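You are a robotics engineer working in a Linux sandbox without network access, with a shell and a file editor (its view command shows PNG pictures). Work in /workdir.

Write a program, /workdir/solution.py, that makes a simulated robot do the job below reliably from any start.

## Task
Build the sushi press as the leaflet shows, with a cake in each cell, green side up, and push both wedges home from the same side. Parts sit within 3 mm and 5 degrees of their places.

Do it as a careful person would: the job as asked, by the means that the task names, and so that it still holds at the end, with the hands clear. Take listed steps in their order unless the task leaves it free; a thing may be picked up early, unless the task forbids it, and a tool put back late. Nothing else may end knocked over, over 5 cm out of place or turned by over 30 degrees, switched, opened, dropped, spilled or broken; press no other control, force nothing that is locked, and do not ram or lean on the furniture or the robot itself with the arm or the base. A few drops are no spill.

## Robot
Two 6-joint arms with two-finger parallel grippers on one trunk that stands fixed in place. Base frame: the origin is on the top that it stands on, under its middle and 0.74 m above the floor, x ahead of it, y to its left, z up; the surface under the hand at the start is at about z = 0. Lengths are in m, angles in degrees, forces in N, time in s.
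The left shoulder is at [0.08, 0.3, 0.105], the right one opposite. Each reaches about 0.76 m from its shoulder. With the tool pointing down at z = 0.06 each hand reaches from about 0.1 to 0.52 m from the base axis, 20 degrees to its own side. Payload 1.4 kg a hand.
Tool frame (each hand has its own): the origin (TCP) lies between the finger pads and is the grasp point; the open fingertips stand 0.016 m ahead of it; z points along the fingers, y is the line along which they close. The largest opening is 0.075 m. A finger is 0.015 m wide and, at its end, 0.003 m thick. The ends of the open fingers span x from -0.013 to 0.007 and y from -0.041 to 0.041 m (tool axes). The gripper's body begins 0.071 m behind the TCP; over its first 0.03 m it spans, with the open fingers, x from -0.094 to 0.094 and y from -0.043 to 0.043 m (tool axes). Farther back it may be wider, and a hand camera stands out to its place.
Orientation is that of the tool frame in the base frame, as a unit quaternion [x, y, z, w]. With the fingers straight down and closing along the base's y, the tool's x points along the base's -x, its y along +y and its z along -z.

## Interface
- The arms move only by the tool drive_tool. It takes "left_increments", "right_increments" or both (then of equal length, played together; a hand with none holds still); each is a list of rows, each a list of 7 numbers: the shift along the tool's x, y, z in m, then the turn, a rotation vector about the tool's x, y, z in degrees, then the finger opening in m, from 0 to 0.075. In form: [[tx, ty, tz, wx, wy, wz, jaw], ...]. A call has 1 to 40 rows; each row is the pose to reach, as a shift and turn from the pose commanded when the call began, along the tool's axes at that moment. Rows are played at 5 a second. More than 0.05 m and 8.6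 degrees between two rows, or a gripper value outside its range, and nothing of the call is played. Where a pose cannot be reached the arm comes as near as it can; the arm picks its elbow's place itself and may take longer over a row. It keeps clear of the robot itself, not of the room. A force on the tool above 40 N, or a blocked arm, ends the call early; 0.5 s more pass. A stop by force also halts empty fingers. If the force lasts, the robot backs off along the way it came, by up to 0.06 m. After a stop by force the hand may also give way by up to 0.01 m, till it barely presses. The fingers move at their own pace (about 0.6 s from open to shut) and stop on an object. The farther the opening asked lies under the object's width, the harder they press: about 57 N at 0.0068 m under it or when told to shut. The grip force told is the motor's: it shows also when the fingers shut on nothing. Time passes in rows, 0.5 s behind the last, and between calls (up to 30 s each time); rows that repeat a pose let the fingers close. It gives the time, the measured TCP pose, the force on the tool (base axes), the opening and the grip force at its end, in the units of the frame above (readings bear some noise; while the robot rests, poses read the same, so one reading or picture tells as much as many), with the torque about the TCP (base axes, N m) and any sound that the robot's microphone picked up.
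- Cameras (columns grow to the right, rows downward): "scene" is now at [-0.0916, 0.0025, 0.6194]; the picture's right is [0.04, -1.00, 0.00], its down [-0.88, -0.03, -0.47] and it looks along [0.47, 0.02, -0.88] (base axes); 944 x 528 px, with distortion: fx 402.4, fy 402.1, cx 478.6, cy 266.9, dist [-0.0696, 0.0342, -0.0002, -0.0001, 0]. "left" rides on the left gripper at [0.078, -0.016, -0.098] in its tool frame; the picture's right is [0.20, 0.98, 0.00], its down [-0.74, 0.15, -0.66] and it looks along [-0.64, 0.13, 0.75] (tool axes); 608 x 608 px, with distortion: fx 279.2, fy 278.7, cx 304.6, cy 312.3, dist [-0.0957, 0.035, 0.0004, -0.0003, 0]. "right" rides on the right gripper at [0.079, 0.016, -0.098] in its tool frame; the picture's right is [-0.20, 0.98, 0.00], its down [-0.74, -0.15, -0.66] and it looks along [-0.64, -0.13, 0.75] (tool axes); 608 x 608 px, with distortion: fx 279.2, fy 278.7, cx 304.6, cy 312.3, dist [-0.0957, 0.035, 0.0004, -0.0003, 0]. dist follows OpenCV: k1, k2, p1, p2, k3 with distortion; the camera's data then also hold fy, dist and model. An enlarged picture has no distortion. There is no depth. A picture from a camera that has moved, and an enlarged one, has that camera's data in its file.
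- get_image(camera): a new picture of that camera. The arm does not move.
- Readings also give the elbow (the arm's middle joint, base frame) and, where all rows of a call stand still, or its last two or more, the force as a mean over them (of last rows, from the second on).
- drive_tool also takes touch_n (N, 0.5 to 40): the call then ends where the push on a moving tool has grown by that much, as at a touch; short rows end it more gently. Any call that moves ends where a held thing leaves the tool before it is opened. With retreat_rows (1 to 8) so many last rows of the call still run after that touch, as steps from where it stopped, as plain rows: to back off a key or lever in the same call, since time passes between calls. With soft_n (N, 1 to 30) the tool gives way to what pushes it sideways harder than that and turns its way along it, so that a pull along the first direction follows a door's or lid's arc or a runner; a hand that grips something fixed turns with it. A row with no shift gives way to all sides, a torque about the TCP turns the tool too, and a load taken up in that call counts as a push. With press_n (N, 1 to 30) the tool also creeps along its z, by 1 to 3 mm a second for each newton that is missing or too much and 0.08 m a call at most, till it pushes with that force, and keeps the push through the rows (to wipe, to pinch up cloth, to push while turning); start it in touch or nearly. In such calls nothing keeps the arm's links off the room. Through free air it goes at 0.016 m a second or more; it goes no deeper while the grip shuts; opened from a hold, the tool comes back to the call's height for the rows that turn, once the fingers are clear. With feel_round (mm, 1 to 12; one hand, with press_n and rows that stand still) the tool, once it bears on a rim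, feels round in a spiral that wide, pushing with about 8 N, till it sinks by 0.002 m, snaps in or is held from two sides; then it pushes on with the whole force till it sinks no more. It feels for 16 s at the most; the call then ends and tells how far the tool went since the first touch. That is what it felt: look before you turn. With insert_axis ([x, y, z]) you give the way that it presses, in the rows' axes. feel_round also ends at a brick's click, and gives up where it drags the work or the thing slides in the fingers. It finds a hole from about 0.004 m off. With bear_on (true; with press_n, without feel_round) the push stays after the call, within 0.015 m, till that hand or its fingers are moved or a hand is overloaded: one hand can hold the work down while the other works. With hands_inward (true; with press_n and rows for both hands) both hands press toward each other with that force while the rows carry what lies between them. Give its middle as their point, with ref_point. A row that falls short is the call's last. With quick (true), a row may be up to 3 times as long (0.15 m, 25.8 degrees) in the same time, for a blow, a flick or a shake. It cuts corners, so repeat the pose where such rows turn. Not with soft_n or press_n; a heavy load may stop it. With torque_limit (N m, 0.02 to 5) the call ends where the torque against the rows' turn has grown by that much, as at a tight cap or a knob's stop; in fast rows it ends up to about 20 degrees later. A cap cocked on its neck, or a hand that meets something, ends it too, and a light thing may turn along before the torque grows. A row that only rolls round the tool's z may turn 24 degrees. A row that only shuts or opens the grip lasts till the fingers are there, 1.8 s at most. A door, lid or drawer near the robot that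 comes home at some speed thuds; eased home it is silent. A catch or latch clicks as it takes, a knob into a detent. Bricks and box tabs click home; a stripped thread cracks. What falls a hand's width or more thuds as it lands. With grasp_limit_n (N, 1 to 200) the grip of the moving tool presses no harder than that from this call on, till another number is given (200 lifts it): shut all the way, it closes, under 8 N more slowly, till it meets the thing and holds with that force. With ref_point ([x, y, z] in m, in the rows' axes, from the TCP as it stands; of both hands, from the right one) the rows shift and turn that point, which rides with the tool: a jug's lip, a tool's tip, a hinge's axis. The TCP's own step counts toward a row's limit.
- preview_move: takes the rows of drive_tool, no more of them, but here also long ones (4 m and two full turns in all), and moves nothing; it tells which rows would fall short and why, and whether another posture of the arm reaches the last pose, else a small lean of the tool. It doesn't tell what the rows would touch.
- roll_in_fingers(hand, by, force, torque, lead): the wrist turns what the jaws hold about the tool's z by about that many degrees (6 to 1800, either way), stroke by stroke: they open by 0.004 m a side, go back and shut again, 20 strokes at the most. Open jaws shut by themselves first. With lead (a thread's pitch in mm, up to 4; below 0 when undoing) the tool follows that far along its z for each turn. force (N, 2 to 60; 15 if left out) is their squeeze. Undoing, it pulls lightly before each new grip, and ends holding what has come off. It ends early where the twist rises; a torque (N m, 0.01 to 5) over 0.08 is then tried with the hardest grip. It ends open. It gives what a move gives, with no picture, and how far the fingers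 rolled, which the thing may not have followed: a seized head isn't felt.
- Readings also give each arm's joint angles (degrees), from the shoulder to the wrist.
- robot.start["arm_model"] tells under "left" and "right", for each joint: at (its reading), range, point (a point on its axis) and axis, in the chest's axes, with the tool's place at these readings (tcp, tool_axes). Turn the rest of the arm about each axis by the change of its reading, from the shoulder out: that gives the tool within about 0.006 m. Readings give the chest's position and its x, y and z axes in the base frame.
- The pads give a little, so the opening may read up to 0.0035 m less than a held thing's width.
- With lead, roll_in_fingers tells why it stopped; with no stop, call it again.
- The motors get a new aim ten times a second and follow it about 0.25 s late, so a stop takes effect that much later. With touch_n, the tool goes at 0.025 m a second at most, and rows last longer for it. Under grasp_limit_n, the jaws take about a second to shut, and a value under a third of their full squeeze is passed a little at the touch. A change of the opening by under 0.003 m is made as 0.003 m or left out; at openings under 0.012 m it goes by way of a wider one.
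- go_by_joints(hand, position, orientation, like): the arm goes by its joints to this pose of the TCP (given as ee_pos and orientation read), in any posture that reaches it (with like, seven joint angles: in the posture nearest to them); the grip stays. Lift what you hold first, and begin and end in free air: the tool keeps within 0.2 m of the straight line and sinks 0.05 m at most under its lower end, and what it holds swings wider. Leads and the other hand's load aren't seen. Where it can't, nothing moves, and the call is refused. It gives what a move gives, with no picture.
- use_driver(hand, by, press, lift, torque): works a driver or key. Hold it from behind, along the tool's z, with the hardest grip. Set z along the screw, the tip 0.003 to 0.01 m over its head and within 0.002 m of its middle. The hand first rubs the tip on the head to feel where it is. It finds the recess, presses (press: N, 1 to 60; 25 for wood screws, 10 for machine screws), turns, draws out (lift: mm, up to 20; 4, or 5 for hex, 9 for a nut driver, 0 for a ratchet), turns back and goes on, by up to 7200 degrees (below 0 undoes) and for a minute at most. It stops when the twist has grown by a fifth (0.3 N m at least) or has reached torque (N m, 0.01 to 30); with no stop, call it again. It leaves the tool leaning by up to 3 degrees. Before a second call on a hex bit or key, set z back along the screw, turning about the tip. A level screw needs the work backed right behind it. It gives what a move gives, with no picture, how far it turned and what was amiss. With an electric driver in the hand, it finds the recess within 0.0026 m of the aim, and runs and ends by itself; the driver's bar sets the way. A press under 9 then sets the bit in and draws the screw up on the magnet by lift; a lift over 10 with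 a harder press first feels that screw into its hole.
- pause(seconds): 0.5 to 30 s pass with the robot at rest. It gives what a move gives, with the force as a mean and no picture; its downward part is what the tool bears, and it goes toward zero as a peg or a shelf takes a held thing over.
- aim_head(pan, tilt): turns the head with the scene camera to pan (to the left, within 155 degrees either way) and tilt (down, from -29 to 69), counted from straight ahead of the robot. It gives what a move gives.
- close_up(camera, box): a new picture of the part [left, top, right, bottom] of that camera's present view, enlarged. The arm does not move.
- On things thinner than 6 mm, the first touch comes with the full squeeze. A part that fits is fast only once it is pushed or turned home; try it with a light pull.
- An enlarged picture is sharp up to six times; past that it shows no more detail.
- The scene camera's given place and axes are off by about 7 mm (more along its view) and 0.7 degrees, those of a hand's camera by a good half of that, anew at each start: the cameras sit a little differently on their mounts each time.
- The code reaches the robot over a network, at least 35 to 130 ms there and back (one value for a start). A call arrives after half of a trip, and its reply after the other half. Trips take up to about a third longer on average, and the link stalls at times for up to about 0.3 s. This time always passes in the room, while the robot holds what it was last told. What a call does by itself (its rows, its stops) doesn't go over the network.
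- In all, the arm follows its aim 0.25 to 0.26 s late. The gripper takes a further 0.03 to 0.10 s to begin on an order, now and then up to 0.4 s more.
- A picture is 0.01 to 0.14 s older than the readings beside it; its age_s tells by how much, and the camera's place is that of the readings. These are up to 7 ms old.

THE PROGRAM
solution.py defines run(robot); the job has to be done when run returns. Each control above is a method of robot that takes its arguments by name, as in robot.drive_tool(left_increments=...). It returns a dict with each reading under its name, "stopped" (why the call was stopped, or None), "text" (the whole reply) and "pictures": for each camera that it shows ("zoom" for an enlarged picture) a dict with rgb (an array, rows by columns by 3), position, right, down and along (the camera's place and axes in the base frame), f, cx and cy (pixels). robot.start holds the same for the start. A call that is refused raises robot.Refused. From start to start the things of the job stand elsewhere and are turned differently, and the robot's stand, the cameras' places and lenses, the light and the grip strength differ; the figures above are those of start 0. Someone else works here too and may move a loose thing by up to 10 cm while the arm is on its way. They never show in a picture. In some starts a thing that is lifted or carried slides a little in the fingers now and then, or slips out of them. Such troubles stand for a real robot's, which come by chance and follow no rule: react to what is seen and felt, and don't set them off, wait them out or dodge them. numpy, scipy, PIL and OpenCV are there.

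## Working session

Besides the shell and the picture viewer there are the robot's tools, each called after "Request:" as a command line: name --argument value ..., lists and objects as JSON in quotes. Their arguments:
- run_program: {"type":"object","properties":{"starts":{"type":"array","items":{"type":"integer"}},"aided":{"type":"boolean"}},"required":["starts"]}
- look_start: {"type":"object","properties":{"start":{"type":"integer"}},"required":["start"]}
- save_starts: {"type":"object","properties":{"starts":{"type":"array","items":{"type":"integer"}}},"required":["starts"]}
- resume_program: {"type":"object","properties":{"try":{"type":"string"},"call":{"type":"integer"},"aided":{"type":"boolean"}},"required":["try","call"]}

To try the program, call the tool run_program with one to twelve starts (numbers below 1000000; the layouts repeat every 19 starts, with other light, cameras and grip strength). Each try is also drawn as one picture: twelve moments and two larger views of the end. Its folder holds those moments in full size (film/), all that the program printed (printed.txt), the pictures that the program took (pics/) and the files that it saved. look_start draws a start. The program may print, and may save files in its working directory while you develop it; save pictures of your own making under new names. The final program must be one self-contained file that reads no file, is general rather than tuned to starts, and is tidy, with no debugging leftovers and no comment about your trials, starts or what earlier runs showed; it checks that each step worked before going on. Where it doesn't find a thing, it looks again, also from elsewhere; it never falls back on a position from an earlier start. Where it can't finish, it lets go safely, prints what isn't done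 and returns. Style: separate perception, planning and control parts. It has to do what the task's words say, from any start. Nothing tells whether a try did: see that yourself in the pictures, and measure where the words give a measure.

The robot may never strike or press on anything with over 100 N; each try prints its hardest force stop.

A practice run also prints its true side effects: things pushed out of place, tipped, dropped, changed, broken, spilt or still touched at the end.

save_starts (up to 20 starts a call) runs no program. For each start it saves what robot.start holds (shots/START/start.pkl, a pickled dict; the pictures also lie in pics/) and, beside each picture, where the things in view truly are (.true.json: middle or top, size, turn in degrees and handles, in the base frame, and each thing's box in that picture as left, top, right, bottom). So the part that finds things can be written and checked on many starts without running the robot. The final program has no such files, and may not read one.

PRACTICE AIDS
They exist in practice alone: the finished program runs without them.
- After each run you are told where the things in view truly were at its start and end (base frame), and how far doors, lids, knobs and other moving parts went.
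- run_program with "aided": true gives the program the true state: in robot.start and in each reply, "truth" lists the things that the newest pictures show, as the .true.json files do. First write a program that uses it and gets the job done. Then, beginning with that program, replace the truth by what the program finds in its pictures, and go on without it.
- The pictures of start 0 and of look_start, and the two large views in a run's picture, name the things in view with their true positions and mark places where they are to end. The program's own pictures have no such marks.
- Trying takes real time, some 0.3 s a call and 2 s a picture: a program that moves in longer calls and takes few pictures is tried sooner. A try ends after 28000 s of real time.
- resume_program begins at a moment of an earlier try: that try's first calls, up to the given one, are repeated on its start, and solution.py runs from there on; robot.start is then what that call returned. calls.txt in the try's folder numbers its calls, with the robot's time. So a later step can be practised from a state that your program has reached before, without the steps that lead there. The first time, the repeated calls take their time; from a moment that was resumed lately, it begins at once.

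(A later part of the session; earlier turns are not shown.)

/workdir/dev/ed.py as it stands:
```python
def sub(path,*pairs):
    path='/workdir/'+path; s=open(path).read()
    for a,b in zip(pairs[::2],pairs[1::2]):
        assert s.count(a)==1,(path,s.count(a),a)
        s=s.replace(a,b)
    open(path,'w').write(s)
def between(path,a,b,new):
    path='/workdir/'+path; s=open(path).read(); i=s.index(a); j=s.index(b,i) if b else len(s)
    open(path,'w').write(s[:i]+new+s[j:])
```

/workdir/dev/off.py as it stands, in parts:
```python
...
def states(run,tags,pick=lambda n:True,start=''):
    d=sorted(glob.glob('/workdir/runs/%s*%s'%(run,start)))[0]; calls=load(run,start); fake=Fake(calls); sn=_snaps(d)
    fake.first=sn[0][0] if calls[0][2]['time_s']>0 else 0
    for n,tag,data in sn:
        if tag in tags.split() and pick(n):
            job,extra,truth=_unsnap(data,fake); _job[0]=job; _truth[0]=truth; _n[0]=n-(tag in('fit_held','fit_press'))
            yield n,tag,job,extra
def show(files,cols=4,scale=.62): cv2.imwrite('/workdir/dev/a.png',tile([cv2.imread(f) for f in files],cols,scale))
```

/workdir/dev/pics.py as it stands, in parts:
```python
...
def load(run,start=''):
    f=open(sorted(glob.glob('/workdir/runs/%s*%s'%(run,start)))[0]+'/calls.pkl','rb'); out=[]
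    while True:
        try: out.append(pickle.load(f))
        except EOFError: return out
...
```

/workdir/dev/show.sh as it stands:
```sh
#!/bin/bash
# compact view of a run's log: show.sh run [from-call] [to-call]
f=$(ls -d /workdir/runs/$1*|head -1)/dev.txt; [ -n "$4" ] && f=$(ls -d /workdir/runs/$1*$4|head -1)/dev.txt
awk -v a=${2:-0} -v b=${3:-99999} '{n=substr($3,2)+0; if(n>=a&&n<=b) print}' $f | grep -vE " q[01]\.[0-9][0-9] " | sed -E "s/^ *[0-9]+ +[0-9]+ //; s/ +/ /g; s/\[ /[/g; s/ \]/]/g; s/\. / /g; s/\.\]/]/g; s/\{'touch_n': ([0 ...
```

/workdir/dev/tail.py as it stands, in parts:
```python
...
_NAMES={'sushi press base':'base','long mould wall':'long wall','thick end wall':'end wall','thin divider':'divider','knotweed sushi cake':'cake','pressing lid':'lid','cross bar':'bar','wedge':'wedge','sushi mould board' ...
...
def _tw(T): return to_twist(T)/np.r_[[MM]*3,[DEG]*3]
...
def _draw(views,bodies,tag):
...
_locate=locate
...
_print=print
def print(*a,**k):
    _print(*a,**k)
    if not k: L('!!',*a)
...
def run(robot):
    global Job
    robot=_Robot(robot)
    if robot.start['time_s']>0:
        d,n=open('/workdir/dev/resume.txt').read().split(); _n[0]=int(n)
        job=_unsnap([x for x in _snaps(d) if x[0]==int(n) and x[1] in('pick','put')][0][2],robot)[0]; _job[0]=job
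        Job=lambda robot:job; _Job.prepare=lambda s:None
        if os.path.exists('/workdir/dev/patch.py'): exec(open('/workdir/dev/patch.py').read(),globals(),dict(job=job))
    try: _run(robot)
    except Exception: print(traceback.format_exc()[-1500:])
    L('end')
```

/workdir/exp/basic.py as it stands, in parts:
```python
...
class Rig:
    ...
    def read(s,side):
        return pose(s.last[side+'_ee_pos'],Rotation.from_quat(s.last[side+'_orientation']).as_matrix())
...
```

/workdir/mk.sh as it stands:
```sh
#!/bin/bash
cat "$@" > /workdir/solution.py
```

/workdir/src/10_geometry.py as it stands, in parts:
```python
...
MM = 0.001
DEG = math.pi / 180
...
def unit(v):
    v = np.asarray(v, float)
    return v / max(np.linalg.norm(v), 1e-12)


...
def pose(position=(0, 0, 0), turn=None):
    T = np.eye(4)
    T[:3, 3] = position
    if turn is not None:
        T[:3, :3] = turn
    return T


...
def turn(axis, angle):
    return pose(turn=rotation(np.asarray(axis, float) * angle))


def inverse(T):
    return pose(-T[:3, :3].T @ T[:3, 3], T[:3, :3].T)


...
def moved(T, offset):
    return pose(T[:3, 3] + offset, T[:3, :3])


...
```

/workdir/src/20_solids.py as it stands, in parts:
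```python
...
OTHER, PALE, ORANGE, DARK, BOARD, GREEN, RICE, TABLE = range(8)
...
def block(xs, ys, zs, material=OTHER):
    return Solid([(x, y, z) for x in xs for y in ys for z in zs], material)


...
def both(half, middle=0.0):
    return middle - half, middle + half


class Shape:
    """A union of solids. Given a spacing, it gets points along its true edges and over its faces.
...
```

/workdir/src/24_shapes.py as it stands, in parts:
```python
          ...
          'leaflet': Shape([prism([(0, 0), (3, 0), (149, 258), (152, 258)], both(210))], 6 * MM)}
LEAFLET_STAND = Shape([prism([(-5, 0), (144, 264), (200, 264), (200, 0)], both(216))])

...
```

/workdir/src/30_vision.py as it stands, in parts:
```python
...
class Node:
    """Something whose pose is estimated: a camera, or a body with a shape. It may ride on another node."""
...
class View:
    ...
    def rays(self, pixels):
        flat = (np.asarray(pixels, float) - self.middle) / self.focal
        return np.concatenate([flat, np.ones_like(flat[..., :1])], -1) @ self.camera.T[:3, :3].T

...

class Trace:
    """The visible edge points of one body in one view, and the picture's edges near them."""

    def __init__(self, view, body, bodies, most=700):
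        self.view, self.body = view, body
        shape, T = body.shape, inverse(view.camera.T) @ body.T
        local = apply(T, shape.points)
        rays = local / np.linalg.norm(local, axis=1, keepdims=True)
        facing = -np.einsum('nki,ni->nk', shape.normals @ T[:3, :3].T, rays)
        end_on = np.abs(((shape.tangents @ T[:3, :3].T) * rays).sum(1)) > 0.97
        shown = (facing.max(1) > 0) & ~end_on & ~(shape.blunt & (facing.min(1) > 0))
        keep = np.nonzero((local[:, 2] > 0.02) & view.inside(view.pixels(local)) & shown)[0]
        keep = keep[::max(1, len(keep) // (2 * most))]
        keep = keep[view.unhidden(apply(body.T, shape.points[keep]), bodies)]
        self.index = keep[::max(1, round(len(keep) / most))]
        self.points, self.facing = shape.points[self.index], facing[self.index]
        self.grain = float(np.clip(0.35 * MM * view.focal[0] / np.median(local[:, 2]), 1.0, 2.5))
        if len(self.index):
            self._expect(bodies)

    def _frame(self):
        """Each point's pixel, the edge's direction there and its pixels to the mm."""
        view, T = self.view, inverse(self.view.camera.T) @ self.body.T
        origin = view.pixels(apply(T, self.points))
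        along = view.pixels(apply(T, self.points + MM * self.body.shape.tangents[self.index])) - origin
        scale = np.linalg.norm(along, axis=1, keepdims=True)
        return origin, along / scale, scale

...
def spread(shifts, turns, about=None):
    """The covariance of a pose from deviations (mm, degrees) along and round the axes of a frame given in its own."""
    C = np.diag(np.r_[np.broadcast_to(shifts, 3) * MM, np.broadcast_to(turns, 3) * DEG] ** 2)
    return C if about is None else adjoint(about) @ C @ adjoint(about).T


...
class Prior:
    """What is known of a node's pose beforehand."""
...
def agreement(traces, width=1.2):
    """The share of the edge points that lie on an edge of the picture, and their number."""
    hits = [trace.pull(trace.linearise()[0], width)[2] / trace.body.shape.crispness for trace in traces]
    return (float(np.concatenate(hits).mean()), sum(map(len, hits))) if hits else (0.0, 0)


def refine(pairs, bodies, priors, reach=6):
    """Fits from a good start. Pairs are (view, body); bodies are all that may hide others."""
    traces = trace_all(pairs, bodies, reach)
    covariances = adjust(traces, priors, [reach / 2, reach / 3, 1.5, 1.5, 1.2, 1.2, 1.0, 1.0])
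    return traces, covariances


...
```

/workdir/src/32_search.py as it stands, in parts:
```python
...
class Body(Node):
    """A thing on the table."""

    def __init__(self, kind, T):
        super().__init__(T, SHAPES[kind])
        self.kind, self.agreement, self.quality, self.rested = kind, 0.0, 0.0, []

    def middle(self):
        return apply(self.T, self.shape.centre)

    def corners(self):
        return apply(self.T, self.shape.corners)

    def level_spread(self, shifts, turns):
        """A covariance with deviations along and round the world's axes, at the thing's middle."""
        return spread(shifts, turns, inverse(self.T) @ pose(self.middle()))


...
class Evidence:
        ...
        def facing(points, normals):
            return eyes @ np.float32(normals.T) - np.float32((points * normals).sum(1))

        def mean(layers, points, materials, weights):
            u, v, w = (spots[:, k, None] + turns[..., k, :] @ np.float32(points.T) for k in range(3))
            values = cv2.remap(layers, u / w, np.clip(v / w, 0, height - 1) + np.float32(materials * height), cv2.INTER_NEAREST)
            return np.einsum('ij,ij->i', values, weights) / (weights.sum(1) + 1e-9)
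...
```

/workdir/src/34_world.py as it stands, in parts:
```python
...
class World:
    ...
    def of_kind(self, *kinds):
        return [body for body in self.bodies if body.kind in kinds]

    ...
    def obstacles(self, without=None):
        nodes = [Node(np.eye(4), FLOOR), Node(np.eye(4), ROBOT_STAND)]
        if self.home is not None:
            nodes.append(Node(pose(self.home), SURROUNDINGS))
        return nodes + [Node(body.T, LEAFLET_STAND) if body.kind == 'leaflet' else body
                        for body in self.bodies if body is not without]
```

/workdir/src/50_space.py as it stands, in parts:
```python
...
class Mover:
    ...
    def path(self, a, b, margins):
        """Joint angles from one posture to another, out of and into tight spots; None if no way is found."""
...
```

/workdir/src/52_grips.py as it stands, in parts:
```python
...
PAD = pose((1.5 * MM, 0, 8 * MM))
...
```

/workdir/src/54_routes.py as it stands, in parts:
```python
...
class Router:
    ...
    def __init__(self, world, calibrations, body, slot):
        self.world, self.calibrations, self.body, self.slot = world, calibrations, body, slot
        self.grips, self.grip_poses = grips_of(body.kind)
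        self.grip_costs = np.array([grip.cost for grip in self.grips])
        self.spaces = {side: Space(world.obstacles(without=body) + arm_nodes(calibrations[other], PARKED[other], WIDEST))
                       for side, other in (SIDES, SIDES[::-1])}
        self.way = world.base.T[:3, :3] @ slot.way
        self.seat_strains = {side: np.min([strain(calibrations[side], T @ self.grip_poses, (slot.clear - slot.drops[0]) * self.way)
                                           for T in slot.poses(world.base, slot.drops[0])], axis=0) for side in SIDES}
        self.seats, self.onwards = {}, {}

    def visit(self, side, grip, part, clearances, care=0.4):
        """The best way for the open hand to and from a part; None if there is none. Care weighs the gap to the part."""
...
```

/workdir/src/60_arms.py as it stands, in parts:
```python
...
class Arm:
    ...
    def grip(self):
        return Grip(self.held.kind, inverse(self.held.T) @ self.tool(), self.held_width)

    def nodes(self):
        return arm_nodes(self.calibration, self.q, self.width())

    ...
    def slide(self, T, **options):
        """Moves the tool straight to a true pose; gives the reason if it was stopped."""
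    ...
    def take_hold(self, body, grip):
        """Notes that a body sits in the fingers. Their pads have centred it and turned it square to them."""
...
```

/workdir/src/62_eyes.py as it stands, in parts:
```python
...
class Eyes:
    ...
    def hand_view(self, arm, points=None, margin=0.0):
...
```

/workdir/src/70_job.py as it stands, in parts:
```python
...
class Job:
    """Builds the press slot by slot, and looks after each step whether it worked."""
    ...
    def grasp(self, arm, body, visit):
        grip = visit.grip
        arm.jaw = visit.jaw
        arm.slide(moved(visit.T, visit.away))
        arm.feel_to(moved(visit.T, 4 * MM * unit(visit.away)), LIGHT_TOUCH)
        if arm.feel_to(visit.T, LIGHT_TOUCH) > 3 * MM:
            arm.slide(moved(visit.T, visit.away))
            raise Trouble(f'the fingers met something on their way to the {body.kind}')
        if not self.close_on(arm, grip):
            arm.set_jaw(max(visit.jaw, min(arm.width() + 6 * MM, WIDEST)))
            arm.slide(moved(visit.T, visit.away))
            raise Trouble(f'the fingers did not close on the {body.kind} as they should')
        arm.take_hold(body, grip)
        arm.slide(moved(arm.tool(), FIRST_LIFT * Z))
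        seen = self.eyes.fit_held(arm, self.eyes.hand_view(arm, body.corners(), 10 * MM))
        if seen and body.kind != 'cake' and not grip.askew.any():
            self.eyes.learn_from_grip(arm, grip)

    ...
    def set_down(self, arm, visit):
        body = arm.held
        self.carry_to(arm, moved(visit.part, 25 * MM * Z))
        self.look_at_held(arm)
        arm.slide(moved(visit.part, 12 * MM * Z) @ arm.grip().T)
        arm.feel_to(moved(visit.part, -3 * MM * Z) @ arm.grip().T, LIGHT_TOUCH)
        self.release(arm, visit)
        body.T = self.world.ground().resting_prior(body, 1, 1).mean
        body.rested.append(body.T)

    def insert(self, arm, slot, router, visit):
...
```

View /workdir/dev/a.png

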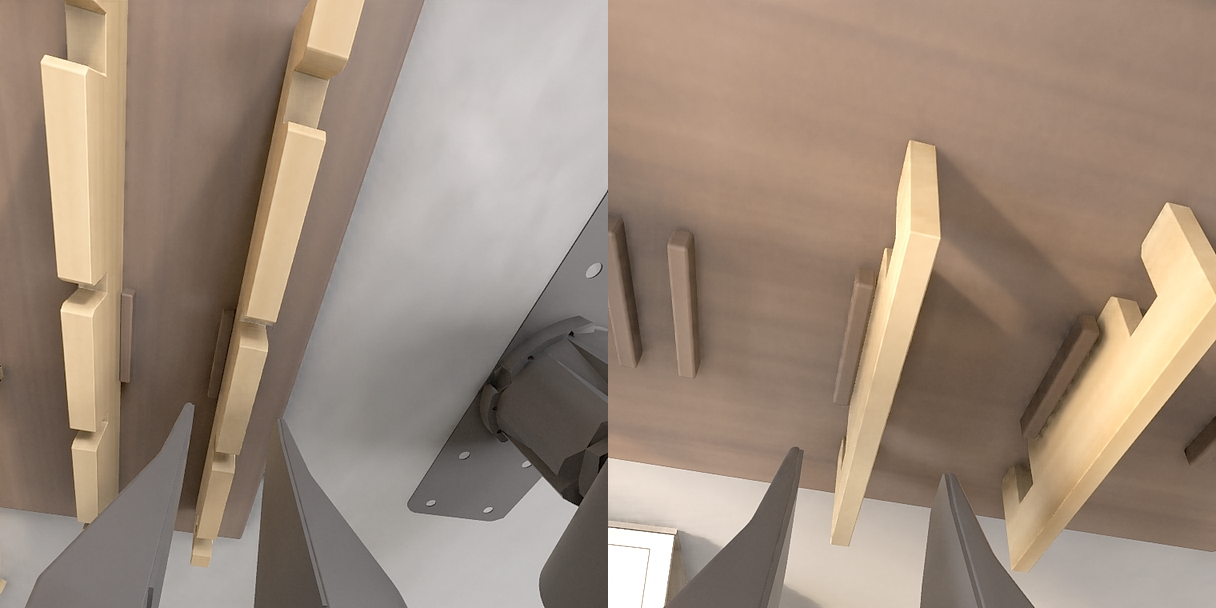

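```bash
cd /workdir && cat > dev/t4.py <<'E'
exec(open('/workdir/dev/off.py').read())
data=[]
for n,tag,job,(arm,body) in states('013','fit_loose',lambda n:n in(29,53,140,157)):
    w=job.world; e=job.eyes; view=e.hand_view(arm,body.corners(),22*MM)
    b=w.of_kind('mould board')[0]; _print(n,b.T[:3,3]/MM,math.atan2(b.T[1,0],b.T[0,0])/DEG)
    data.append((view,w,b))
def shape(th,h,ln,gaps):
    s=[]
    for y,g in ((-90,gaps[0]),(-30,gaps[1]),(30,gaps[1]),(90,gaps[0])):
        s+=[block(both(ln/2,58),(y+k*g/2,y+k*(g/2+th)),(8,8+h),BOARD) for k in(-1,1)]
    for x in(-42,-100):
        s+=[block((x+k*gaps[0]/2,x+k*(gaps[0]/2+th)),both(ln/2),(8,8+h),BOARD) for k in(-1,1)]
    return Shape(s,1*MM)
T=pose((.32,.303,0))@turn(Z,-2.2*DEG)
def test(*a,draw=False):
    out=[]
    for view,w,b in data[1:]:
        r=Body('mould board',T); r.shape=shape(*a)
        out.append(_locate([(view,r)],[x for x in w.bodies if x is not b]+[r],Prior(r,r.level_spread((2,2,.3),(.1,.1,1))),3)[0])
        if draw: _draw([view],[r],'rib'); _print(_tw(inverse(T)@r.T))
    _print(a,np.round(np.array(out)*100))
test(4,8,40,(14,10),draw=True)
test(4,10,40,(14,10));test(4,8,36,(14,10));test(5,8,40,(12,8));test(5,10,40,(12,8));test(4,6,40,(14,10))
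show(sorted(glob.glob('ov/*.jpg'))[:2],2,1)
E
python3 dev/t4.py
```

```text
29 [320.1 302.1   0. ] 177.77227063926148
53 [320.1 302.1   0. ] 177.77227063926148
140 [320.1 302.1   0. ] 177.77227063926148
157 [320.1 302.1   0. ] 177.77227063926148
[ 0.  -0.4  0.1  0.  -0.   0.4]
[ 0.  -0.5 -0.2  0.   0.  -0.2]
[-0.1 -0.4  0.1  0.  -0.  -0.1]
(4, 8, 40, (14, 10)) [24. 28. 27.]
(4, 10, 40, (14, 10)) [24. 23. 22.]
(4, 8, 36, (14, 10)) [25. 27. 26.]
(5, 8, 40, (12, 8)) [27. 29. 26.]
(5, 10, 40, (12, 8)) [26. 23. 23.]
(4, 6, 40, (14, 10)) [21. 25. 22.]
```

View /workdir/dev/a.png

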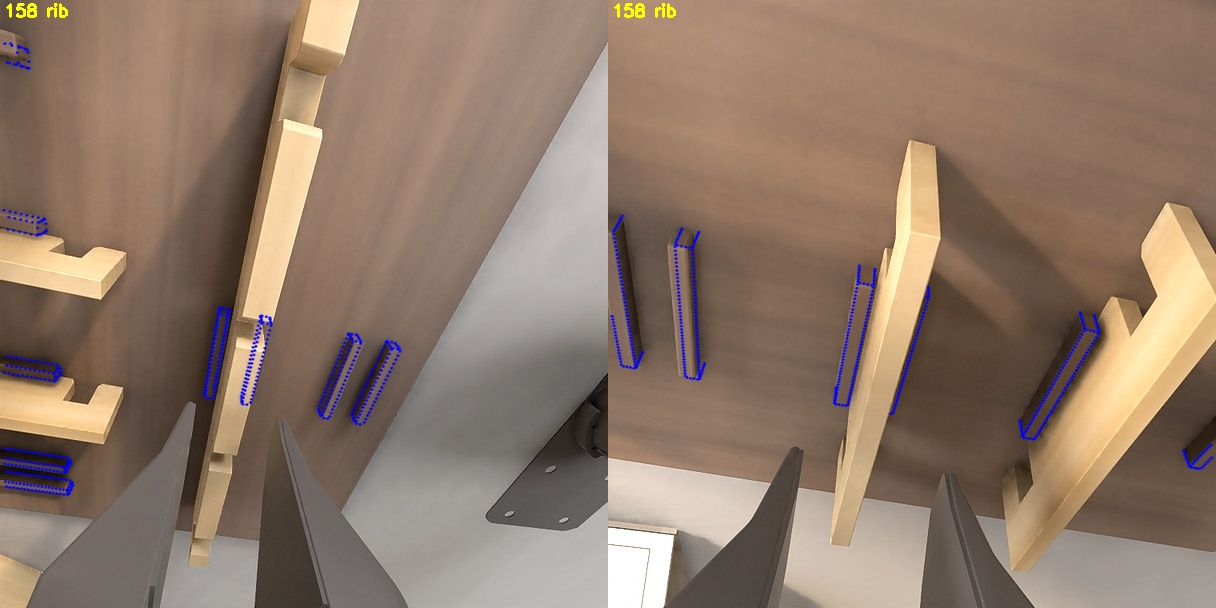

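```bash
cd /workdir && ls shots | tr '\n' ' ' && python3 - <<'E'
import json,glob,numpy as np,math
for s in range(19):
    fs=glob.glob('shots/%d/**/*scene*.true.json'%s,recursive=True)
    if not fs: continue
    d=json.load(open(fs[0])); 
    ts=d if isinstance(d,list) else d.get('things',d)
    b=[t for t in ts if t['name']=='sushi mould board']
    if not b: print(s,'no board'); continue
    b=b[0]; a=math.radians(b['yaw']+90); R=np.array([[math.cos(a),math.sin(a)],[-math.sin(a),math.cos(a)]])
    print(s,b['centre'][:2],b['yaw'],[(t['name'].split()[-1][:3]+t['name'][0],*np.round(R@(np.array(t['centre'][:2])-b['centre'][:2])*1000).astype(int).tolist()) for t in ts if t is not b and np.abs(R@(np.array(t['centre'][:2])-b['centre'][:2])).max()<.15])
E
```

```text
0 1 10 11 12 13 14 15 16 17 18 2 3 4 5 6 7 8 9 0 [0.308, 0.325] -89.0 [('wall', -100, 0), ('divt', 59, 29), ('wall', -42, 0), ('divt', 58, -31)]
1 [0.32, 0.303] -92.0 [('wall', -100, 1), ('divt', 59, 30), ('wall', -42, 1), ('divt', 58, -30)]
2 [0.315, 0.212] -90.0 [('wall', -100, 0), ('divt', 58, 30), ('wall', -42, 0), ('divt', 58, -30)]
3 [0.365, 0.312] -90.0 [('wall', -100, 0), ('divt', 58, 30), ('wall', -42, 0), ('divt', 58, -30)]
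4 [0.374, 0.295] -93.0 [('wall', -100, 0), ('walt', 105, -104), ('divt', 58, 29), ('wall', -42, 0), ('divt', 58, -31)]
5 [0.364, 0.289] -79.0 [('wall', -100, 0), ('walt', 94, 114), ('divt', 58, 30), ('wall', -42, 0), ('walt', 109, -1), ('divt', 57, -29)]
6 [0.385, 0.277] -84.0 [('wall', -100, 1), ('divt', 57, 30), ('wall', -42, 0), ('divt', 57, -30)]
7 [0.365, 0.262] -90.0 [('wall', -100, 0), ('divt', 58, 30), ('wall', -42, 0), ('walt', 19, -103), ('divt', 58, -30)]
8 [0.388, 0.28] -86.0 [('wall', -100, 0), ('divt', 58, 29), ('wall', -42, 0), ('divt', 58, -31)]
9 [0.366, 0.278] -93.0 [('wall', -100, 1), ('divt', 59, 30), ('wall', -42, 1), ('divt', 58, -30)]
10 [0.365, 0.162] -90.0 [('wall', -100, 0), ('divt', 58, 30), ('wall', -42, 0), ('walt', -127, -3), ('divt', 58, -30)]
11 [0.364, 0.353] -91.0 [('wall', -100, 0), ('divt', 58, 30), ('wall', -42, 0), ('walt', 118, -105), ('divt', 59, -30)]
12 [0.391, 0.204] -89.0 [('wall', -100, 0), ('divt', 59, 30), ('wall', -42, 0), ('divt', 58, -30)]
13 [0.387, 0.057] -87.0 [('wall', -100, 0), ('divt', 59, 30), ('wall', -42, 0), ('divt', 59, -30)]
14 [0.376, 0.254] -87.0 [('wall', -99, -2), ('divt', 59, 30), ('wall', -41, -1), ('divt', 59, -30)]
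15 [0.373, 0.253] -88.0 [('wall', -100, -1), ('walt', 147, 129), ('divt', 57, 30), ('wall', -42, -1), ('divt', 58, -30)]
16 [0.329, 0.273] -88.0 [('wall', -100, 0), ('walt', 20, 147), ('divt', 58, 31), ('wall', -42, 0), ('divt', 58, -29)]
17 [0.325, 0.266] -91.0 [('wall', -100, 0), ('walt', 115, 107), ('divt', 59, 29), ('wall', -42, 0), ('divt', 59, -31)]
18 [0.366, 0.29] -93.0 [('wall', -100, 1), ('walt', 60, 117), ('divt', 59, 29), ('wall', -42, 0), ('divt', 58, -30)]
```

```bash
cd /workdir && python3 - <<'E'
import sys; sys.path.insert(0,'/workdir/dev')
from ed import *
sub('src/30_vision.py',
"""        self.points, self.facing = shape.points[self.index], facing[self.index]
""","""        self.facing = facing[self.index]
        self.points = self._rounded(rays[self.index] @ T[:3, :3])
""",
"""    def _frame(self):
""",'''    def _rounded(self, rays):
        """Where the edges show, as they are a little rounded: outlines where the rays graze them, creases midway."""
        shape = self.body.shape
        normals, tangents = shape.normals[self.index], shape.tangents[self.index]
        outward, grazed = normals.sum(1), np.cross(tangents, rays)
        shown = np.where(self.facing.min(1, keepdims=True) < 0, grazed * (grazed * outward).sum(1, keepdims=True), outward)
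        shown /= np.linalg.norm(shown, axis=1, keepdims=True) + 1e-12
        axis = outward / np.maximum(1 + (normals[:, 0] * normals[:, 1]).sum(1, keepdims=True), 0.5)
        return shape.points[self.index] + EDGE_RADIUS * shape.convex[self.index, None] * (shown - axis)

    def _frame(self):
''',
"""class Trace:
""","""EDGE_RADIUS = 0.6 * MM


class Trace:
""")
E
cat > dev/t5.py <<'E'
exec(open('/workdir/dev/off.py').read())
data=[]
for run in ('012','013'):
  for n,tag,job,(arm,body) in states(run,'fit_loose',lambda n:n<(330 if run=='012' else 160)):
    w=job.world; e=job.eyes; view=e.hand_view(arm,body.corners(),22*MM)
    t=min([t for t in _truth[0] if _NAMES.get(t['name'])==body.kind],key=lambda t:np.linalg.norm(body.middle()-t['centre']))
    _locate([(view,body)],w.bodies,Prior(body,spread(3,2)),3)
    data.append((view,body,body.T,np.array(t['centre']),w.bodies))
_print([d[1].kind[:3] for d in data])
for EDGE_RADIUS in np.array([0,.4,.8,1.2,1.6])*MM:
    out=[];dz=[]
    for view,body,T,c,bodies in data:
        body.T=T; p=Prior(body,spread(10,5))
        for _ in range(3): tr,_=refine([(view,body)],bodies,[p],4)
        out.append(agreement(tr)[0]); dz.append((body.middle()-c)@unit(c-view.camera.T[:3,3])/MM)
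    _print(EDGE_RADIUS/MM,np.round(np.array(out)*100),'%.3f'%np.mean(out),np.array(dz),'%.2f'%np.mean(dz))
E
python3 dev/t5.py
```

```text
['lon', 'lon', 'lon', 'end', 'end', 'div', 'div', 'lon', 'lon', 'end', 'end', 'div', 'div']
0.0 [69. 72. 74. 82. 83. 80. 73. 65. 74. 83. 82. 70. 82.] 0.759 [ 0.4  1.5 -0.6  5.4  2.5  6.8  6.5 -1.8 -1.6  1.2  1.2  4.3  4.2] 2.31
0.4 [70. 74. 75. 82. 84. 82. 77. 65. 75. 84. 83. 74. 86.] 0.779 [ 0.2  1.1 -0.7  2.6  0.6  2.6  3.1 -1.9 -1.8 -0.5 -0.6  1.1 -0.5] 0.41
0.8 [67. 76. 72. 82. 84. 85. 80. 62. 73. 84. 83. 78. 89.] 0.781 [ 0.1  0.7 -0.9 -0.5 -1.4  0.1  0.3 -2.1 -2.  -2.6 -2.4 -1.4 -1.8] -1.06
1.2 [63. 76. 66. 80. 81. 82. 78. 60. 67. 80. 81. 78. 88.] 0.753 [ 0.   0.3 -1.  -3.5 -3.3 -1.1 -0.7 -2.2 -2.1 -4.2 -3.6 -2.7 -3.1] -2.10
1.6 [61. 73. 60. 76. 77. 73. 69. 57. 62. 74. 77. 69. 81.] 0.699 [ 0.2 -0.2 -1.1 -6.4 -5.3 -3.6 -3.8 -2.1 -2.2 -5.7 -5.4 -4.9 -5.6] -3.55
```

```bash
cd /workdir && python3 - <<'E'
import sys; sys.path.insert(0,'/workdir/dev')
from ed import *
sub('src/24_shapes.py',
"LEAFLET_STAND =","""RACKS = Shape([block(both(21, 58), both(3, y + s * (6.5 if abs(y) < 60 else 8.5)), (0, 16)) for y in (-90, -30, 30, 90) for s in (-1, 1)]
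              + [block(both(3, x + s * 8.5), both(21), (0, 16)) for x in (-100, -42) for s in (-1, 1)])
LEAFLET_STAND =""")
sub('src/34_world.py',
"""        return nodes + [Node(body.T, LEAFLET_STAND)""","""        for board in self.of_kind('mould board'):
            nodes.append(Node(max((board.T @ turn(Z, k * 90 * DEG) for k in range(4)), key=lambda T: T[0, 0]), RACKS))
        return nodes + [Node(body.T, LEAFLET_STAND)""")
sub('src/32_search.py',
'''    """A thing on the table."""
''','''    """A thing on the table, with the poses in which it was set down and the grips (tool poses) that failed on it."""
    rested, failed_grips = (), ()
''',
"self.kind, self.agreement, self.quality, self.rested = kind, 0.0, 0.0, []","self.kind, self.agreement, self.quality = kind, 0.0, 0.0")
sub('src/70_job.py',"body.rested.append(body.T)","body.rested += (body.T,)",
"""        arm.jaw = visit.jaw
        arm.slide(moved(visit.T, visit.away))
""","""        arm.jaw = visit.jaw
        body.failed_grips += (grip.T,)
        arm.slide(moved(visit.T, visit.away))
""",
"""        arm.take_hold(body, grip)
""","""        body.failed_grips = body.failed_grips[:-1]
        arm.take_hold(body, grip)
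""")
sub('src/54_routes.py',
"""        self.grip_costs = np.array([grip.cost for grip in self.grips])
""","""        self.grip_costs = np.array([grip.cost for grip in self.grips])
        for T in body.failed_grips:
            self.grip_costs += 3 * np.exp(-np.linalg.norm((self.grip_poses - T) @ PAD[:, 3], axis=1) / (12 * MM))
""")
E
echo "/workdir/runs/013_start1 136" > dev/resume.txt; cat > dev/patch.py <<'E'
for b in job.world.bodies: b.rested=tuple(b.rested)
E
./mk.sh src/*.py dev/tail.py; sed -n 135,139p runs/013*/calls.txt | cut -c1-150
```

```text
135 300.8 s drive_tool
136 300.9 s close_up
137 305.7 s drive_tool
138 306.5 s drive_tool
139 310.5 s drive_tool
```

Request:
resume_program --try "013_start1" --call 136 --aided true

```text
start 1: the program ran to its end; ended at 301 s after 0 calls; force stops 0; side effects: none; picture: runs/014_start1/film.png
truly, at the start (base frame, m): sushi press base middle [0.325, 0.01, 0.07], turned -90.0 degrees; long mould wall middle [0.22, 0.307, 0.03], turned -92.0 degrees; thick end wall middle [0.415, 0.505, 0.019], turned -35.0 degrees; thin divider middle [0.38, 0.331, 0.027], turned -2.0 degrees; long mould wall middle [0.278, 0.305, 0.03], turned -92.0 degrees; thick end wall middle [0.479, 0.363, 0.024], turned 174.0 degrees; thin divider middle [0.377, 0.271, 0.027], turned -2.0 degrees; knotweed sushi cake middle [0.215, 0.049, 0.015], turned 142.0 degrees; knotweed sushi cake middle [0.088, -0.145, 0.015], turned -53.0 degrees; knotweed sushi cake middle [0.239, -0.373, 0.023], turned -69.0 degrees; pressing lid middle [0.317, -0.224, 0.027], turned 51.0 degrees; cross bar middle [0.206, -0.491, 0.007], turned -162.0 degrees; wedge middle [0.463, -0.3, 0.018], turned -38.0 degrees; wedge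 middle [0.431, -0.103, 0.01], turned 165.0 degrees; sushi mould board middle [0.32, 0.303, 0.008], turned -92.0 degrees; sushi cake board middle [0.315, -0.292, 0.004], turned -90.0 degrees
truly, at the end (base frame, m): sushi press base middle [0.325, 0.01, 0.07], turned -90.0 degrees; long mould wall middle [0.358, 0.009, 0.044], turned 90.0 degrees; thick end wall middle [0.325, 0.096, 0.047], turned 180.0 degrees; thin divider middle [0.38, 0.331, 0.027], turned -2.0 degrees; long mould wall middle [0.292, 0.009, 0.044], turned 90.0 degrees; thick end wall middle [0.325, -0.077, 0.047], turned -180.0 degrees; thin divider middle [0.377, 0.271, 0.027], turned -2.0 degrees; knotweed sushi cake middle [0.215, 0.049, 0.015], turned 142.0 degrees; knotweed sushi cake middle [0.088, -0.145, 0.015], turned -53.0 degrees; knotweed sushi cake middle [0.239, -0.373, 0.023], turned -69.0 degrees; pressing lid middle [0.317, -0.224, 0.027], turned 51.0 degrees; cross bar middle [0.206, -0.491, 0.007], turned -162.0 degrees; wedge middle [0.463, -0.3, 0.018], turned -38.0 degrees; wedge middle [0.431, -0.103, 0.01], turned 165.0 degrees; blue tea bowl middle [-0.023, -0.72, 0.023], turned -90.0 degrees; blue tea bowl middle [0.073, -0.688, 0.023], turned -90.0 degrees
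Traceback (most recent call last):
  File "solution.py", line 2570, in run
    try: _run(robot)
         ~~~~^^^^^^^
  File "solution.py", line 2442, in run
    job.build()
    ~~~~~~~~~^^
  File "solution.py", line 2431, in build
    if not slot.body and not self.fill(slot):
                             ~~~~~~~~~^^^^^^
  File "solution.py", line 2420, in fill
    self.pick(slot)
    ~~~~~~~~~^^^^^^
  File "solution.py", line 2491, in g
    c=before(s,*a,**k) if before else None
      ~~~~~~^^^^^^^^^^
  File "solution.py", line 2556, in <lambda>
    _wrap(Job,_name,None,lambda s,*a,_name=_name:_SNAP[0] and _snap(_name,*a))
                                                              ~~~~~^^^^^^^^^^
  File "solution.py", line 2545, in _snap
    b=io.BytesIO(); _P(b).dump((_job[0],extra,_truth[0]))
                    ~~~~~~~~~~^^^^^^^^^^^^^^^^^^^^^^^^^^^
_pickle.PicklingError: Can't pickle <class '<run_path>.Job'>: import of module '<run_path>' failed
```

```bash
cd /workdir && python3 - <<'E'
import sys; sys.path.insert(0,'/workdir/dev')
from ed import *
sub('dev/tail.py',"        Job=lambda robot:job; _Job.prepare=lambda s:None\n","        Job.__new__=lambda c,*a:job; Job.__init__=lambda s,r:None; Job.prepare=lambda s:None\n")
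E
./mk.sh src/*.py dev/tail.py
```

```text
(no output)
```

Request:
resume_program --try "013_start1" --call 136 --aided true

```text
start 1: the program ran to its end; ended at 1152 s after 367 calls; force stops 0; side effects: sushi cake1 broken; picture: runs/015_start1/film.png
truly, at the start (base frame, m): sushi press base middle [0.325, 0.01, 0.07], turned -90.0 degrees; long mould wall middle [0.22, 0.307, 0.03], turned -92.0 degrees; thick end wall middle [0.415, 0.505, 0.019], turned -35.0 degrees; thin divider middle [0.38, 0.331, 0.027], turned -2.0 degrees; long mould wall middle [0.278, 0.305, 0.03], turned -92.0 degrees; thick end wall middle [0.479, 0.363, 0.024], turned 174.0 degrees; thin divider middle [0.377, 0.271, 0.027], turned -2.0 degrees; knotweed sushi cake middle [0.215, 0.049, 0.015], turned 142.0 degrees; knotweed sushi cake middle [0.088, -0.145, 0.015], turned -53.0 degrees; knotweed sushi cake middle [0.239, -0.373, 0.023], turned -69.0 degrees; pressing lid middle [0.317, -0.224, 0.027], turned 51.0 degrees; cross bar middle [0.206, -0.491, 0.007], turned -162.0 degrees; wedge middle [0.463, -0.3, 0.018], turned -38.0 degrees; wedge middle [0.431, -0.103, 0.01], turned 165.0 degrees; sushi mould board middle [0.32, 0.303, 0.008], turned -92.0 degrees; sushi cake board middle [0.315, -0.292, 0.004], turned -90.0 degrees
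truly, at the end (base frame, m): sushi press base middle [0.325, 0.01, 0.07], turned -90.0 degrees; long mould wall middle [0.358, 0.009, 0.044], turned 90.0 degrees; thick end wall middle [0.325, 0.096, 0.047], turned 180.0 degrees; thin divider middle [0.324, -0.019, 0.047], turned 0.0 degrees; long mould wall middle [0.292, 0.009, 0.044], turned 90.0 degrees; thick end wall middle [0.325, -0.077, 0.047], turned 180.0 degrees; thin divider middle [0.325, 0.037, 0.047], turned 0.0 degrees; knotweed sushi cake middle [0.325, 0.008, 0.073], turned 90.0 degrees; knotweed sushi cake middle [0.088, -0.146, 0.015], turned -52.0 degrees; pressing lid middle [0.249, -0.238, 0.027], turned 48.0 degrees; cross bar middle [0.206, -0.491, 0.007], turned -162.0 degrees; wedge middle [0.463, -0.3, 0.018], turned -38.0 degrees; wedge middle [0.431, -0.103, 0.01], turned 165.0 degrees; blue tea bowl middle [-0.023, -0.72, 0.023], turned -90.0 degrees; blue tea bowl middle [0.073, -0.688, 0.023], turned -90.0 degrees; side-handled teapot middle [0.028, -0.803, 0.031], turned -90.0 degrees
middle cake: the cake has slipped from the fingers.
The middle cake does not sit in its place.
The middle cake does not sit in its place.
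middle cake: the cake has slipped from the fingers.
middle cake: no cake can be taken.
middle cake: no cake can be taken.
middle cake: no cake can be taken.
Not in place: middle cake, left cake, right cake, lid, bar, left wedge, right wedge.
```

```bash
cd /workdir && W=200 dev/show.sh 015 0 600 | grep -v "drive.*w [0-9.]* $" | grep -vE "feel_to left [01]\.|check True" | head -120
```

```text
#136 PICK left divider left w6 tilt 15 cam-low jaw 24 g0.6 c0.0 drop None at [377.5 270 41.9] 
#141 loose divider True 0.84/242 moved [0.5 0.2 0.5 0.3 0.1 0.1] cam [0 -0.2 0.3 0.1 0 0] err [-0.4 -1.1 0.1] yaw 178/-2 tilt 0/0
#146 shut {'grasp_limit_n': 40.0} w 5.3 N 37.1
#148 held True 0.68/134 moved [-0.2 -0.5 0.1 0.4 0.1 -0.2] w 5.3 err [-0.4 -1.2 0.3] yaw 178/-2 tilt 1/1
#149 PUT left w6 tilt 15 cam-low jaw 16 g0.0 c0.2 drop 0.0 at [324.7 36.5 62.5]
#154 held True 0.81/135 moved [0.1 0.1 0 -0.1 0 0] w 5.3 err [-0.9 -1.8 0.1] yaw -180/0 tilt 0/0
#154 press left True 0.62/1088 cam moved [0.4 0.4 0.7 0 -0.1 0]
#157 held True 0.74/129 moved [-0.1 0 0 0.1 0 -0.1] w 5.3 err [-0.8 -2.2 0] yaw 180/0 tilt 0/0
#157 press left True 0.59/871 cam moved [0.3 0.5 0.4 0 0.1 0]
#162 press left True 0.59/1084 cam moved [-0.2 -0.2 0.2 0 0 0]
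#162 seated True 0.72/178 [0.5 -0.3 0.4] 0.2 deg err [-0.9 -1.3 0.4] yaw 180/0 tilt 0/0
#162 PICK right divider left w6 tilt 15 cam-low jaw 24 g0.6 c0.0 drop None at [380.2 330.3 41.8] 
#167 loose divider True 0.82/250 moved [0.4 0.2 0.5 0.3 0.1 0.1] cam [-0.1 0 0.2 0.1 0.1 0] err [-0.7 -0.8 0.1] yaw 178/-2 tilt 0/0
#172 shut {'grasp_limit_n': 40.0} w 5.3 N 36.6
#174 held True 0.67/133 moved [-0.4 -0.4 0 0.7 0.1 -0.4] w 5.3 err [-0.4 -1.1 0.6] yaw 178/-2 tilt 1/1
#175 PUT left w6 tilt 15 cam-low jaw 16 g0.0 c0.2 drop 0.0 at [324.3 -19.7 63.2]
#179 held True 0.56/134 moved [0.1 0 -0.1 -0.1 -0.1 0.1] w 5.3 err [-1.3 -1.4 0.1] yaw -180/0 tilt 0/0
#179 press left True 0.52/1252 cam moved [-0.3 0.3 1.2 0 0.1 0]
#181 feel_to left 2.0 [-1 1 -1.4] 0.3 deg
#182 held True 0.67/129 moved [-0.1 0.1 0.1 0 0 -0.1] w 5.3 err [0.6 -1 -0.2] yaw -180/0 tilt 0/0
#182 press left True 0.51/977 cam moved [0 -0.5 -0.8 0 -0.1 0.1]
#184 held True 0.66/129 moved [0 0 0 0 0 0] w 5.3 err [0.3 -0.5 0.1] yaw -180/0 tilt 0/0
#184 press left True 0.51/979 cam moved [-0.1 -0.3 -0.1 0 0 0]
#189 press left True 0.52/1245 cam moved [-0.1 0.7 0.6 0 0.1 -0.1]
#189 seated True 0.67/146 [0.3 -0.4 -0.3] 0.2 deg err [0.2 -1.1 -0.3] yaw -180/0 tilt 0/0
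#189 PICK middle cake right w45 tilt 15 cam-low jaw 63 g1.0 c0.0 drop None at [86.8 -149.1 33.2] 
#196 press right False 0.39/1958 cam moved [0 0 0 0 0 0]
#198 press right False 0.44/1979 cam moved [0 0 0 0 0 0]
#200 press right True 0.50/1958 cam moved [2.2 2.1 8.7 -1.8 -1.8 1.8]
#203 press right True 0.46/1701 cam moved [-0.6 0.5 4.8 -1.1 0 0.2]
#206 press right False 0.44/1816 cam moved [0 0 0 0 0 0]
#208 press right False 0.43/2354 cam moved [0 0 0 0 0 0]
#210 press right False 0.34/2072 cam moved [0 0 0 0 0 0]
#213 press right False 0.35/2200 cam moved [0 0 0 0 0 0]
#215 press right False 0.43/2173 cam moved [0 0 0 0 0 0]
#217 press right False 0.35/2125 cam moved [0 0 0 0 0 0]
#219 press right False 0.28/1896 cam moved [0 0 0 0 0 0]
#221 press right False 0.29/2067 cam moved [0 0 0 0 0 0]
#223 press right False 0.31/2119 cam moved [0 0 0 0 0 0]
#225 press right False 0.31/2121 cam moved [0 0 0 0 0 0]
#228 press right False 0.25/2040 cam moved [0 0 0 0 0 0]
#231 press right False 0.33/1728 cam moved [0 0 0 0 0 0]
#233 press right False 0.32/2074 cam moved [0 0 0 0 0 0]
#237 press right False 0.35/1932 cam moved [0 0 0 0 0 0]
#239 press right False 0.28/2268 cam moved [0 0 0 0 0 0]
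#241 press right False 0.30/2253 cam moved [0 0 0 0 0 0]
#243 press right False 0.31/2213 cam moved [0 0 0 0 0 0]
#245 press right True 0.46/2235 cam moved [-0.9 4.5 0.6 0.7 0.2 -0.3]
#248 press right True 0.60/2225 cam moved [0 1.1 -0.1 0.6 0.1 -0.1]
#250 press right False 0.40/1878 cam moved [0 0 0 0 0 0]
#252 press right False 0.37/1690 cam moved [0 0 0 0 0 0]
#254 press right False 0.35/2199 cam moved [0 0 0 0 0 0]
#256 press right False 0.33/1873 cam moved [0 0 0 0 0 0]
#258 press right False 0.39/2225 cam moved [0 0 0 0 0 0]
#260 press right False 0.32/1995 cam moved [0 0 0 0 0 0]
#262 press right False 0.36/2189 cam moved [0 0 0 0 0 0]
#264 press right False 0.34/1947 cam moved [0 0 0 0 0 0]
#266 press right False 0.29/1814 cam moved [0 0 0 0 0 0]
#268 press right False 0.31/2146 cam moved [0 0 0 0 0 0]
#270 press right False 0.29/1804 cam moved [0 0 0 0 0 0]
#272 press right False 0.31/2260 cam moved [0 0 0 0 0 0]
#274 press right True 0.50/2214 cam moved [0.1 -0.7 -0.3 0 -0.1 -0.2]
#278 loose cake True 0.66/354 moved [1.1 -0.1 0.1 -0.3 -0.1 -0.5] cam [-0.8 -1 0.3 0 -0.1 0] err [-1 -2.6 0] yaw 127/-53 tilt 0/0
#280 feel_to left 2.2 [-1.2 -1.9 -0.3] 0.3 deg
#282 shut {'grasp_limit_n': 4.5} w 46.9 N 0.2
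#284 drive right 1 [0 0 0] {'grasp_limit_n': 4.5} F [0.1 0.2 1.4] w 37.3 stopped in row 1 (right hand): the held thing left the tool; the comma 
#285 shut {'grasp_limit_n': 4.5} w 37.3 N 7.4
#286 !! middle cake: the cake has slipped from the fingers.
#294 survey: missing {'cake': 1} cam [0.1 -0.3 -1.7 -0.1 0.3 -0.2]
#297 sweep missing {'cake': 1}
#301 sweep missing {'cake': 1}
#308 sweep missing {'cake': 1}
#311 sweep missing {'cake': 1}
#315 sweep missing {'cake': 1}
#318 sweep missing {'cake': 1}
#321 sweep missing {'cake': 1}
#323 PICK middle cake right w50 tilt 15 cam-low jaw 68 g1.5 c0.0 drop None at [244.2 -387 46] 
#328 loose cake True 0.76/259 moved [2.4 -1 1.1 0.1 0 0.2] cam [0.5 -0.3 2.1 0.4 -0.1 -0.1] err [1.6 -1.9 0.1] yaw 111/-69 tilt 0/0
#332 shut {'grasp_limit_n': 4.5} w 50.2 N 0.4
#333 drive right 1 [0 0 0] {'grasp_limit_n': 4.5} F [0.6 0.1 0.9] w 44.6 stopped in row 1 (right hand): the held thing left the tool; the comma 
#333 shut {'grasp_limit_n': 4.5} w 44.6 N 2.6
#335 held True 0.64/209 moved [-0.8 -2 0.5 0.3 -0.1 -0.5] w 44.6 err [-1 -3.1 0] yaw 112/-69 tilt 1/0
#336 PUT right w50 tilt 15 cam-low jaw 60 g0.0 c1.5 drop 0.022 at [322.5 17.3 88.9]
#341 held True 0.70/217 moved [0.5 0.1 0.3 0 -1 0.1] w 44.6 err [1.6 -1.7 -0.8] yaw -90/89 tilt 1/0
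#341 press right True 0.44/668 cam moved [-0.6 1.5 0.5 0.3 0.1 0.2]
#343 feel_to left 2.2 [-1.3 -0.2 -1.7] 0.2 deg
#346 press right False 0.30/842 cam moved [0 0 0 0 0 0]
#346 seated True 0.38/273 [1.3 -3.9 1] 2.8 deg err [-1.4 -1.1 0.9] yaw -90/90 tilt 3/0
#346 !! The middle cake does not sit in its place.
#346 PICK middle cake right w50 tilt 15 cam-low jaw 68 g0.8 c0.0 drop None at [205.9 54.6 33] 
#350 loose cake True 0.85/262 moved [-0.1 0 0 0 0 0.1] cam [-0.9 -0.8 -0.3 0 0 0] err [0.3 -1.8 -0.2] yaw 142/142 tilt 0/0
#355 shut {'grasp_limit_n': 4.5} w 49.5 N 1.0
#356 drive right 1 [0 0 0] {'grasp_limit_n': 4.5} F [0.3 1.9 0.6] w 43.6 stopped in row 1 (right hand): the held thing left the tool; the comma 
#356 shut {'grasp_limit_n': 4.5} w 43.6 N 3.0
#358 held True 0.54/216 moved [-1.3 -2.7 -0.2 -0.5 0 -0.3] w 43.6 err [2.5 0.9 0.1] yaw 143/142 tilt 1/0
#359 PUT right w50 tilt 15 cam-low jaw 60 g0.0 c2.9 drop 0.028 at [321.7 19 88.6]
#365 held True 0.64/214 moved [0.1 0.2 0.5 0.3 -1.1 -0.1] w 43.6 err [2.7 -1.8 -0.2] yaw 90/90 tilt 1/0
#365 press right True 0.48/637 cam moved [-0.4 0.6 0.2 0.1 0.1 0.1]
#367 feel_to left 2.1 [-0.2 0.4 2] 0.1 deg
#370 press right True 0.40/796 cam moved [-0.6 -0.3 -0.7 -0.1 -0.1 0.1]
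#370 seated True 0.72/258 [-4.2 -2 24.6] 5.8 deg err [-0.6 3.4 -5.6] yaw 90/89 tilt 6/0
#370 !! The middle cake does not sit in its place.
#370 PICK middle cake left w50 tilt 9 cam-low jaw 68 g1.1 c0.3 drop None at [322.5 -0.8 87.3] 
#377 loose cake True 0.73/264 moved [-4.6 -0.7 6.1 -0.6 5.3 0] cam [0.9 -0.2 0.3 0.1 0 0] err [0 -0.5 0.2] yaw 90/89 tilt 0/0
#381 shut {'grasp_limit_n': 4.5} w 51.8 N 0.0
#383 shut {'grasp_limit_n': 4.5} w 42.6 N 3.5
#384 !! middle cake: the cake has slipped from the fingers.
#391 survey: missing {'cake': 2} cam [0.1 -0.3 -1.7 -0.1 0.3 -0.2]
#394 sweep missing {'cake': 2}
#398 sweep missing {'cake': 2}
#405 sweep missing {'cake': 2}
#408 sweep missing {'cake': 2}
#412 sweep missing {'cake': 2}
#415 sweep missing {'cake': 2}
#418 sweep missing {'cake': 2}
#420 PICK middle cake None None
#420 !! middle cake: no cake can be taken.
#425 survey: missing {'cake': 2} cam [0.1 -0.3 -1.7 -0.1 0.3 -0.2]
#428 sweep missing {'cake': 2}
#432 sweep missing {'cake': 2}
```

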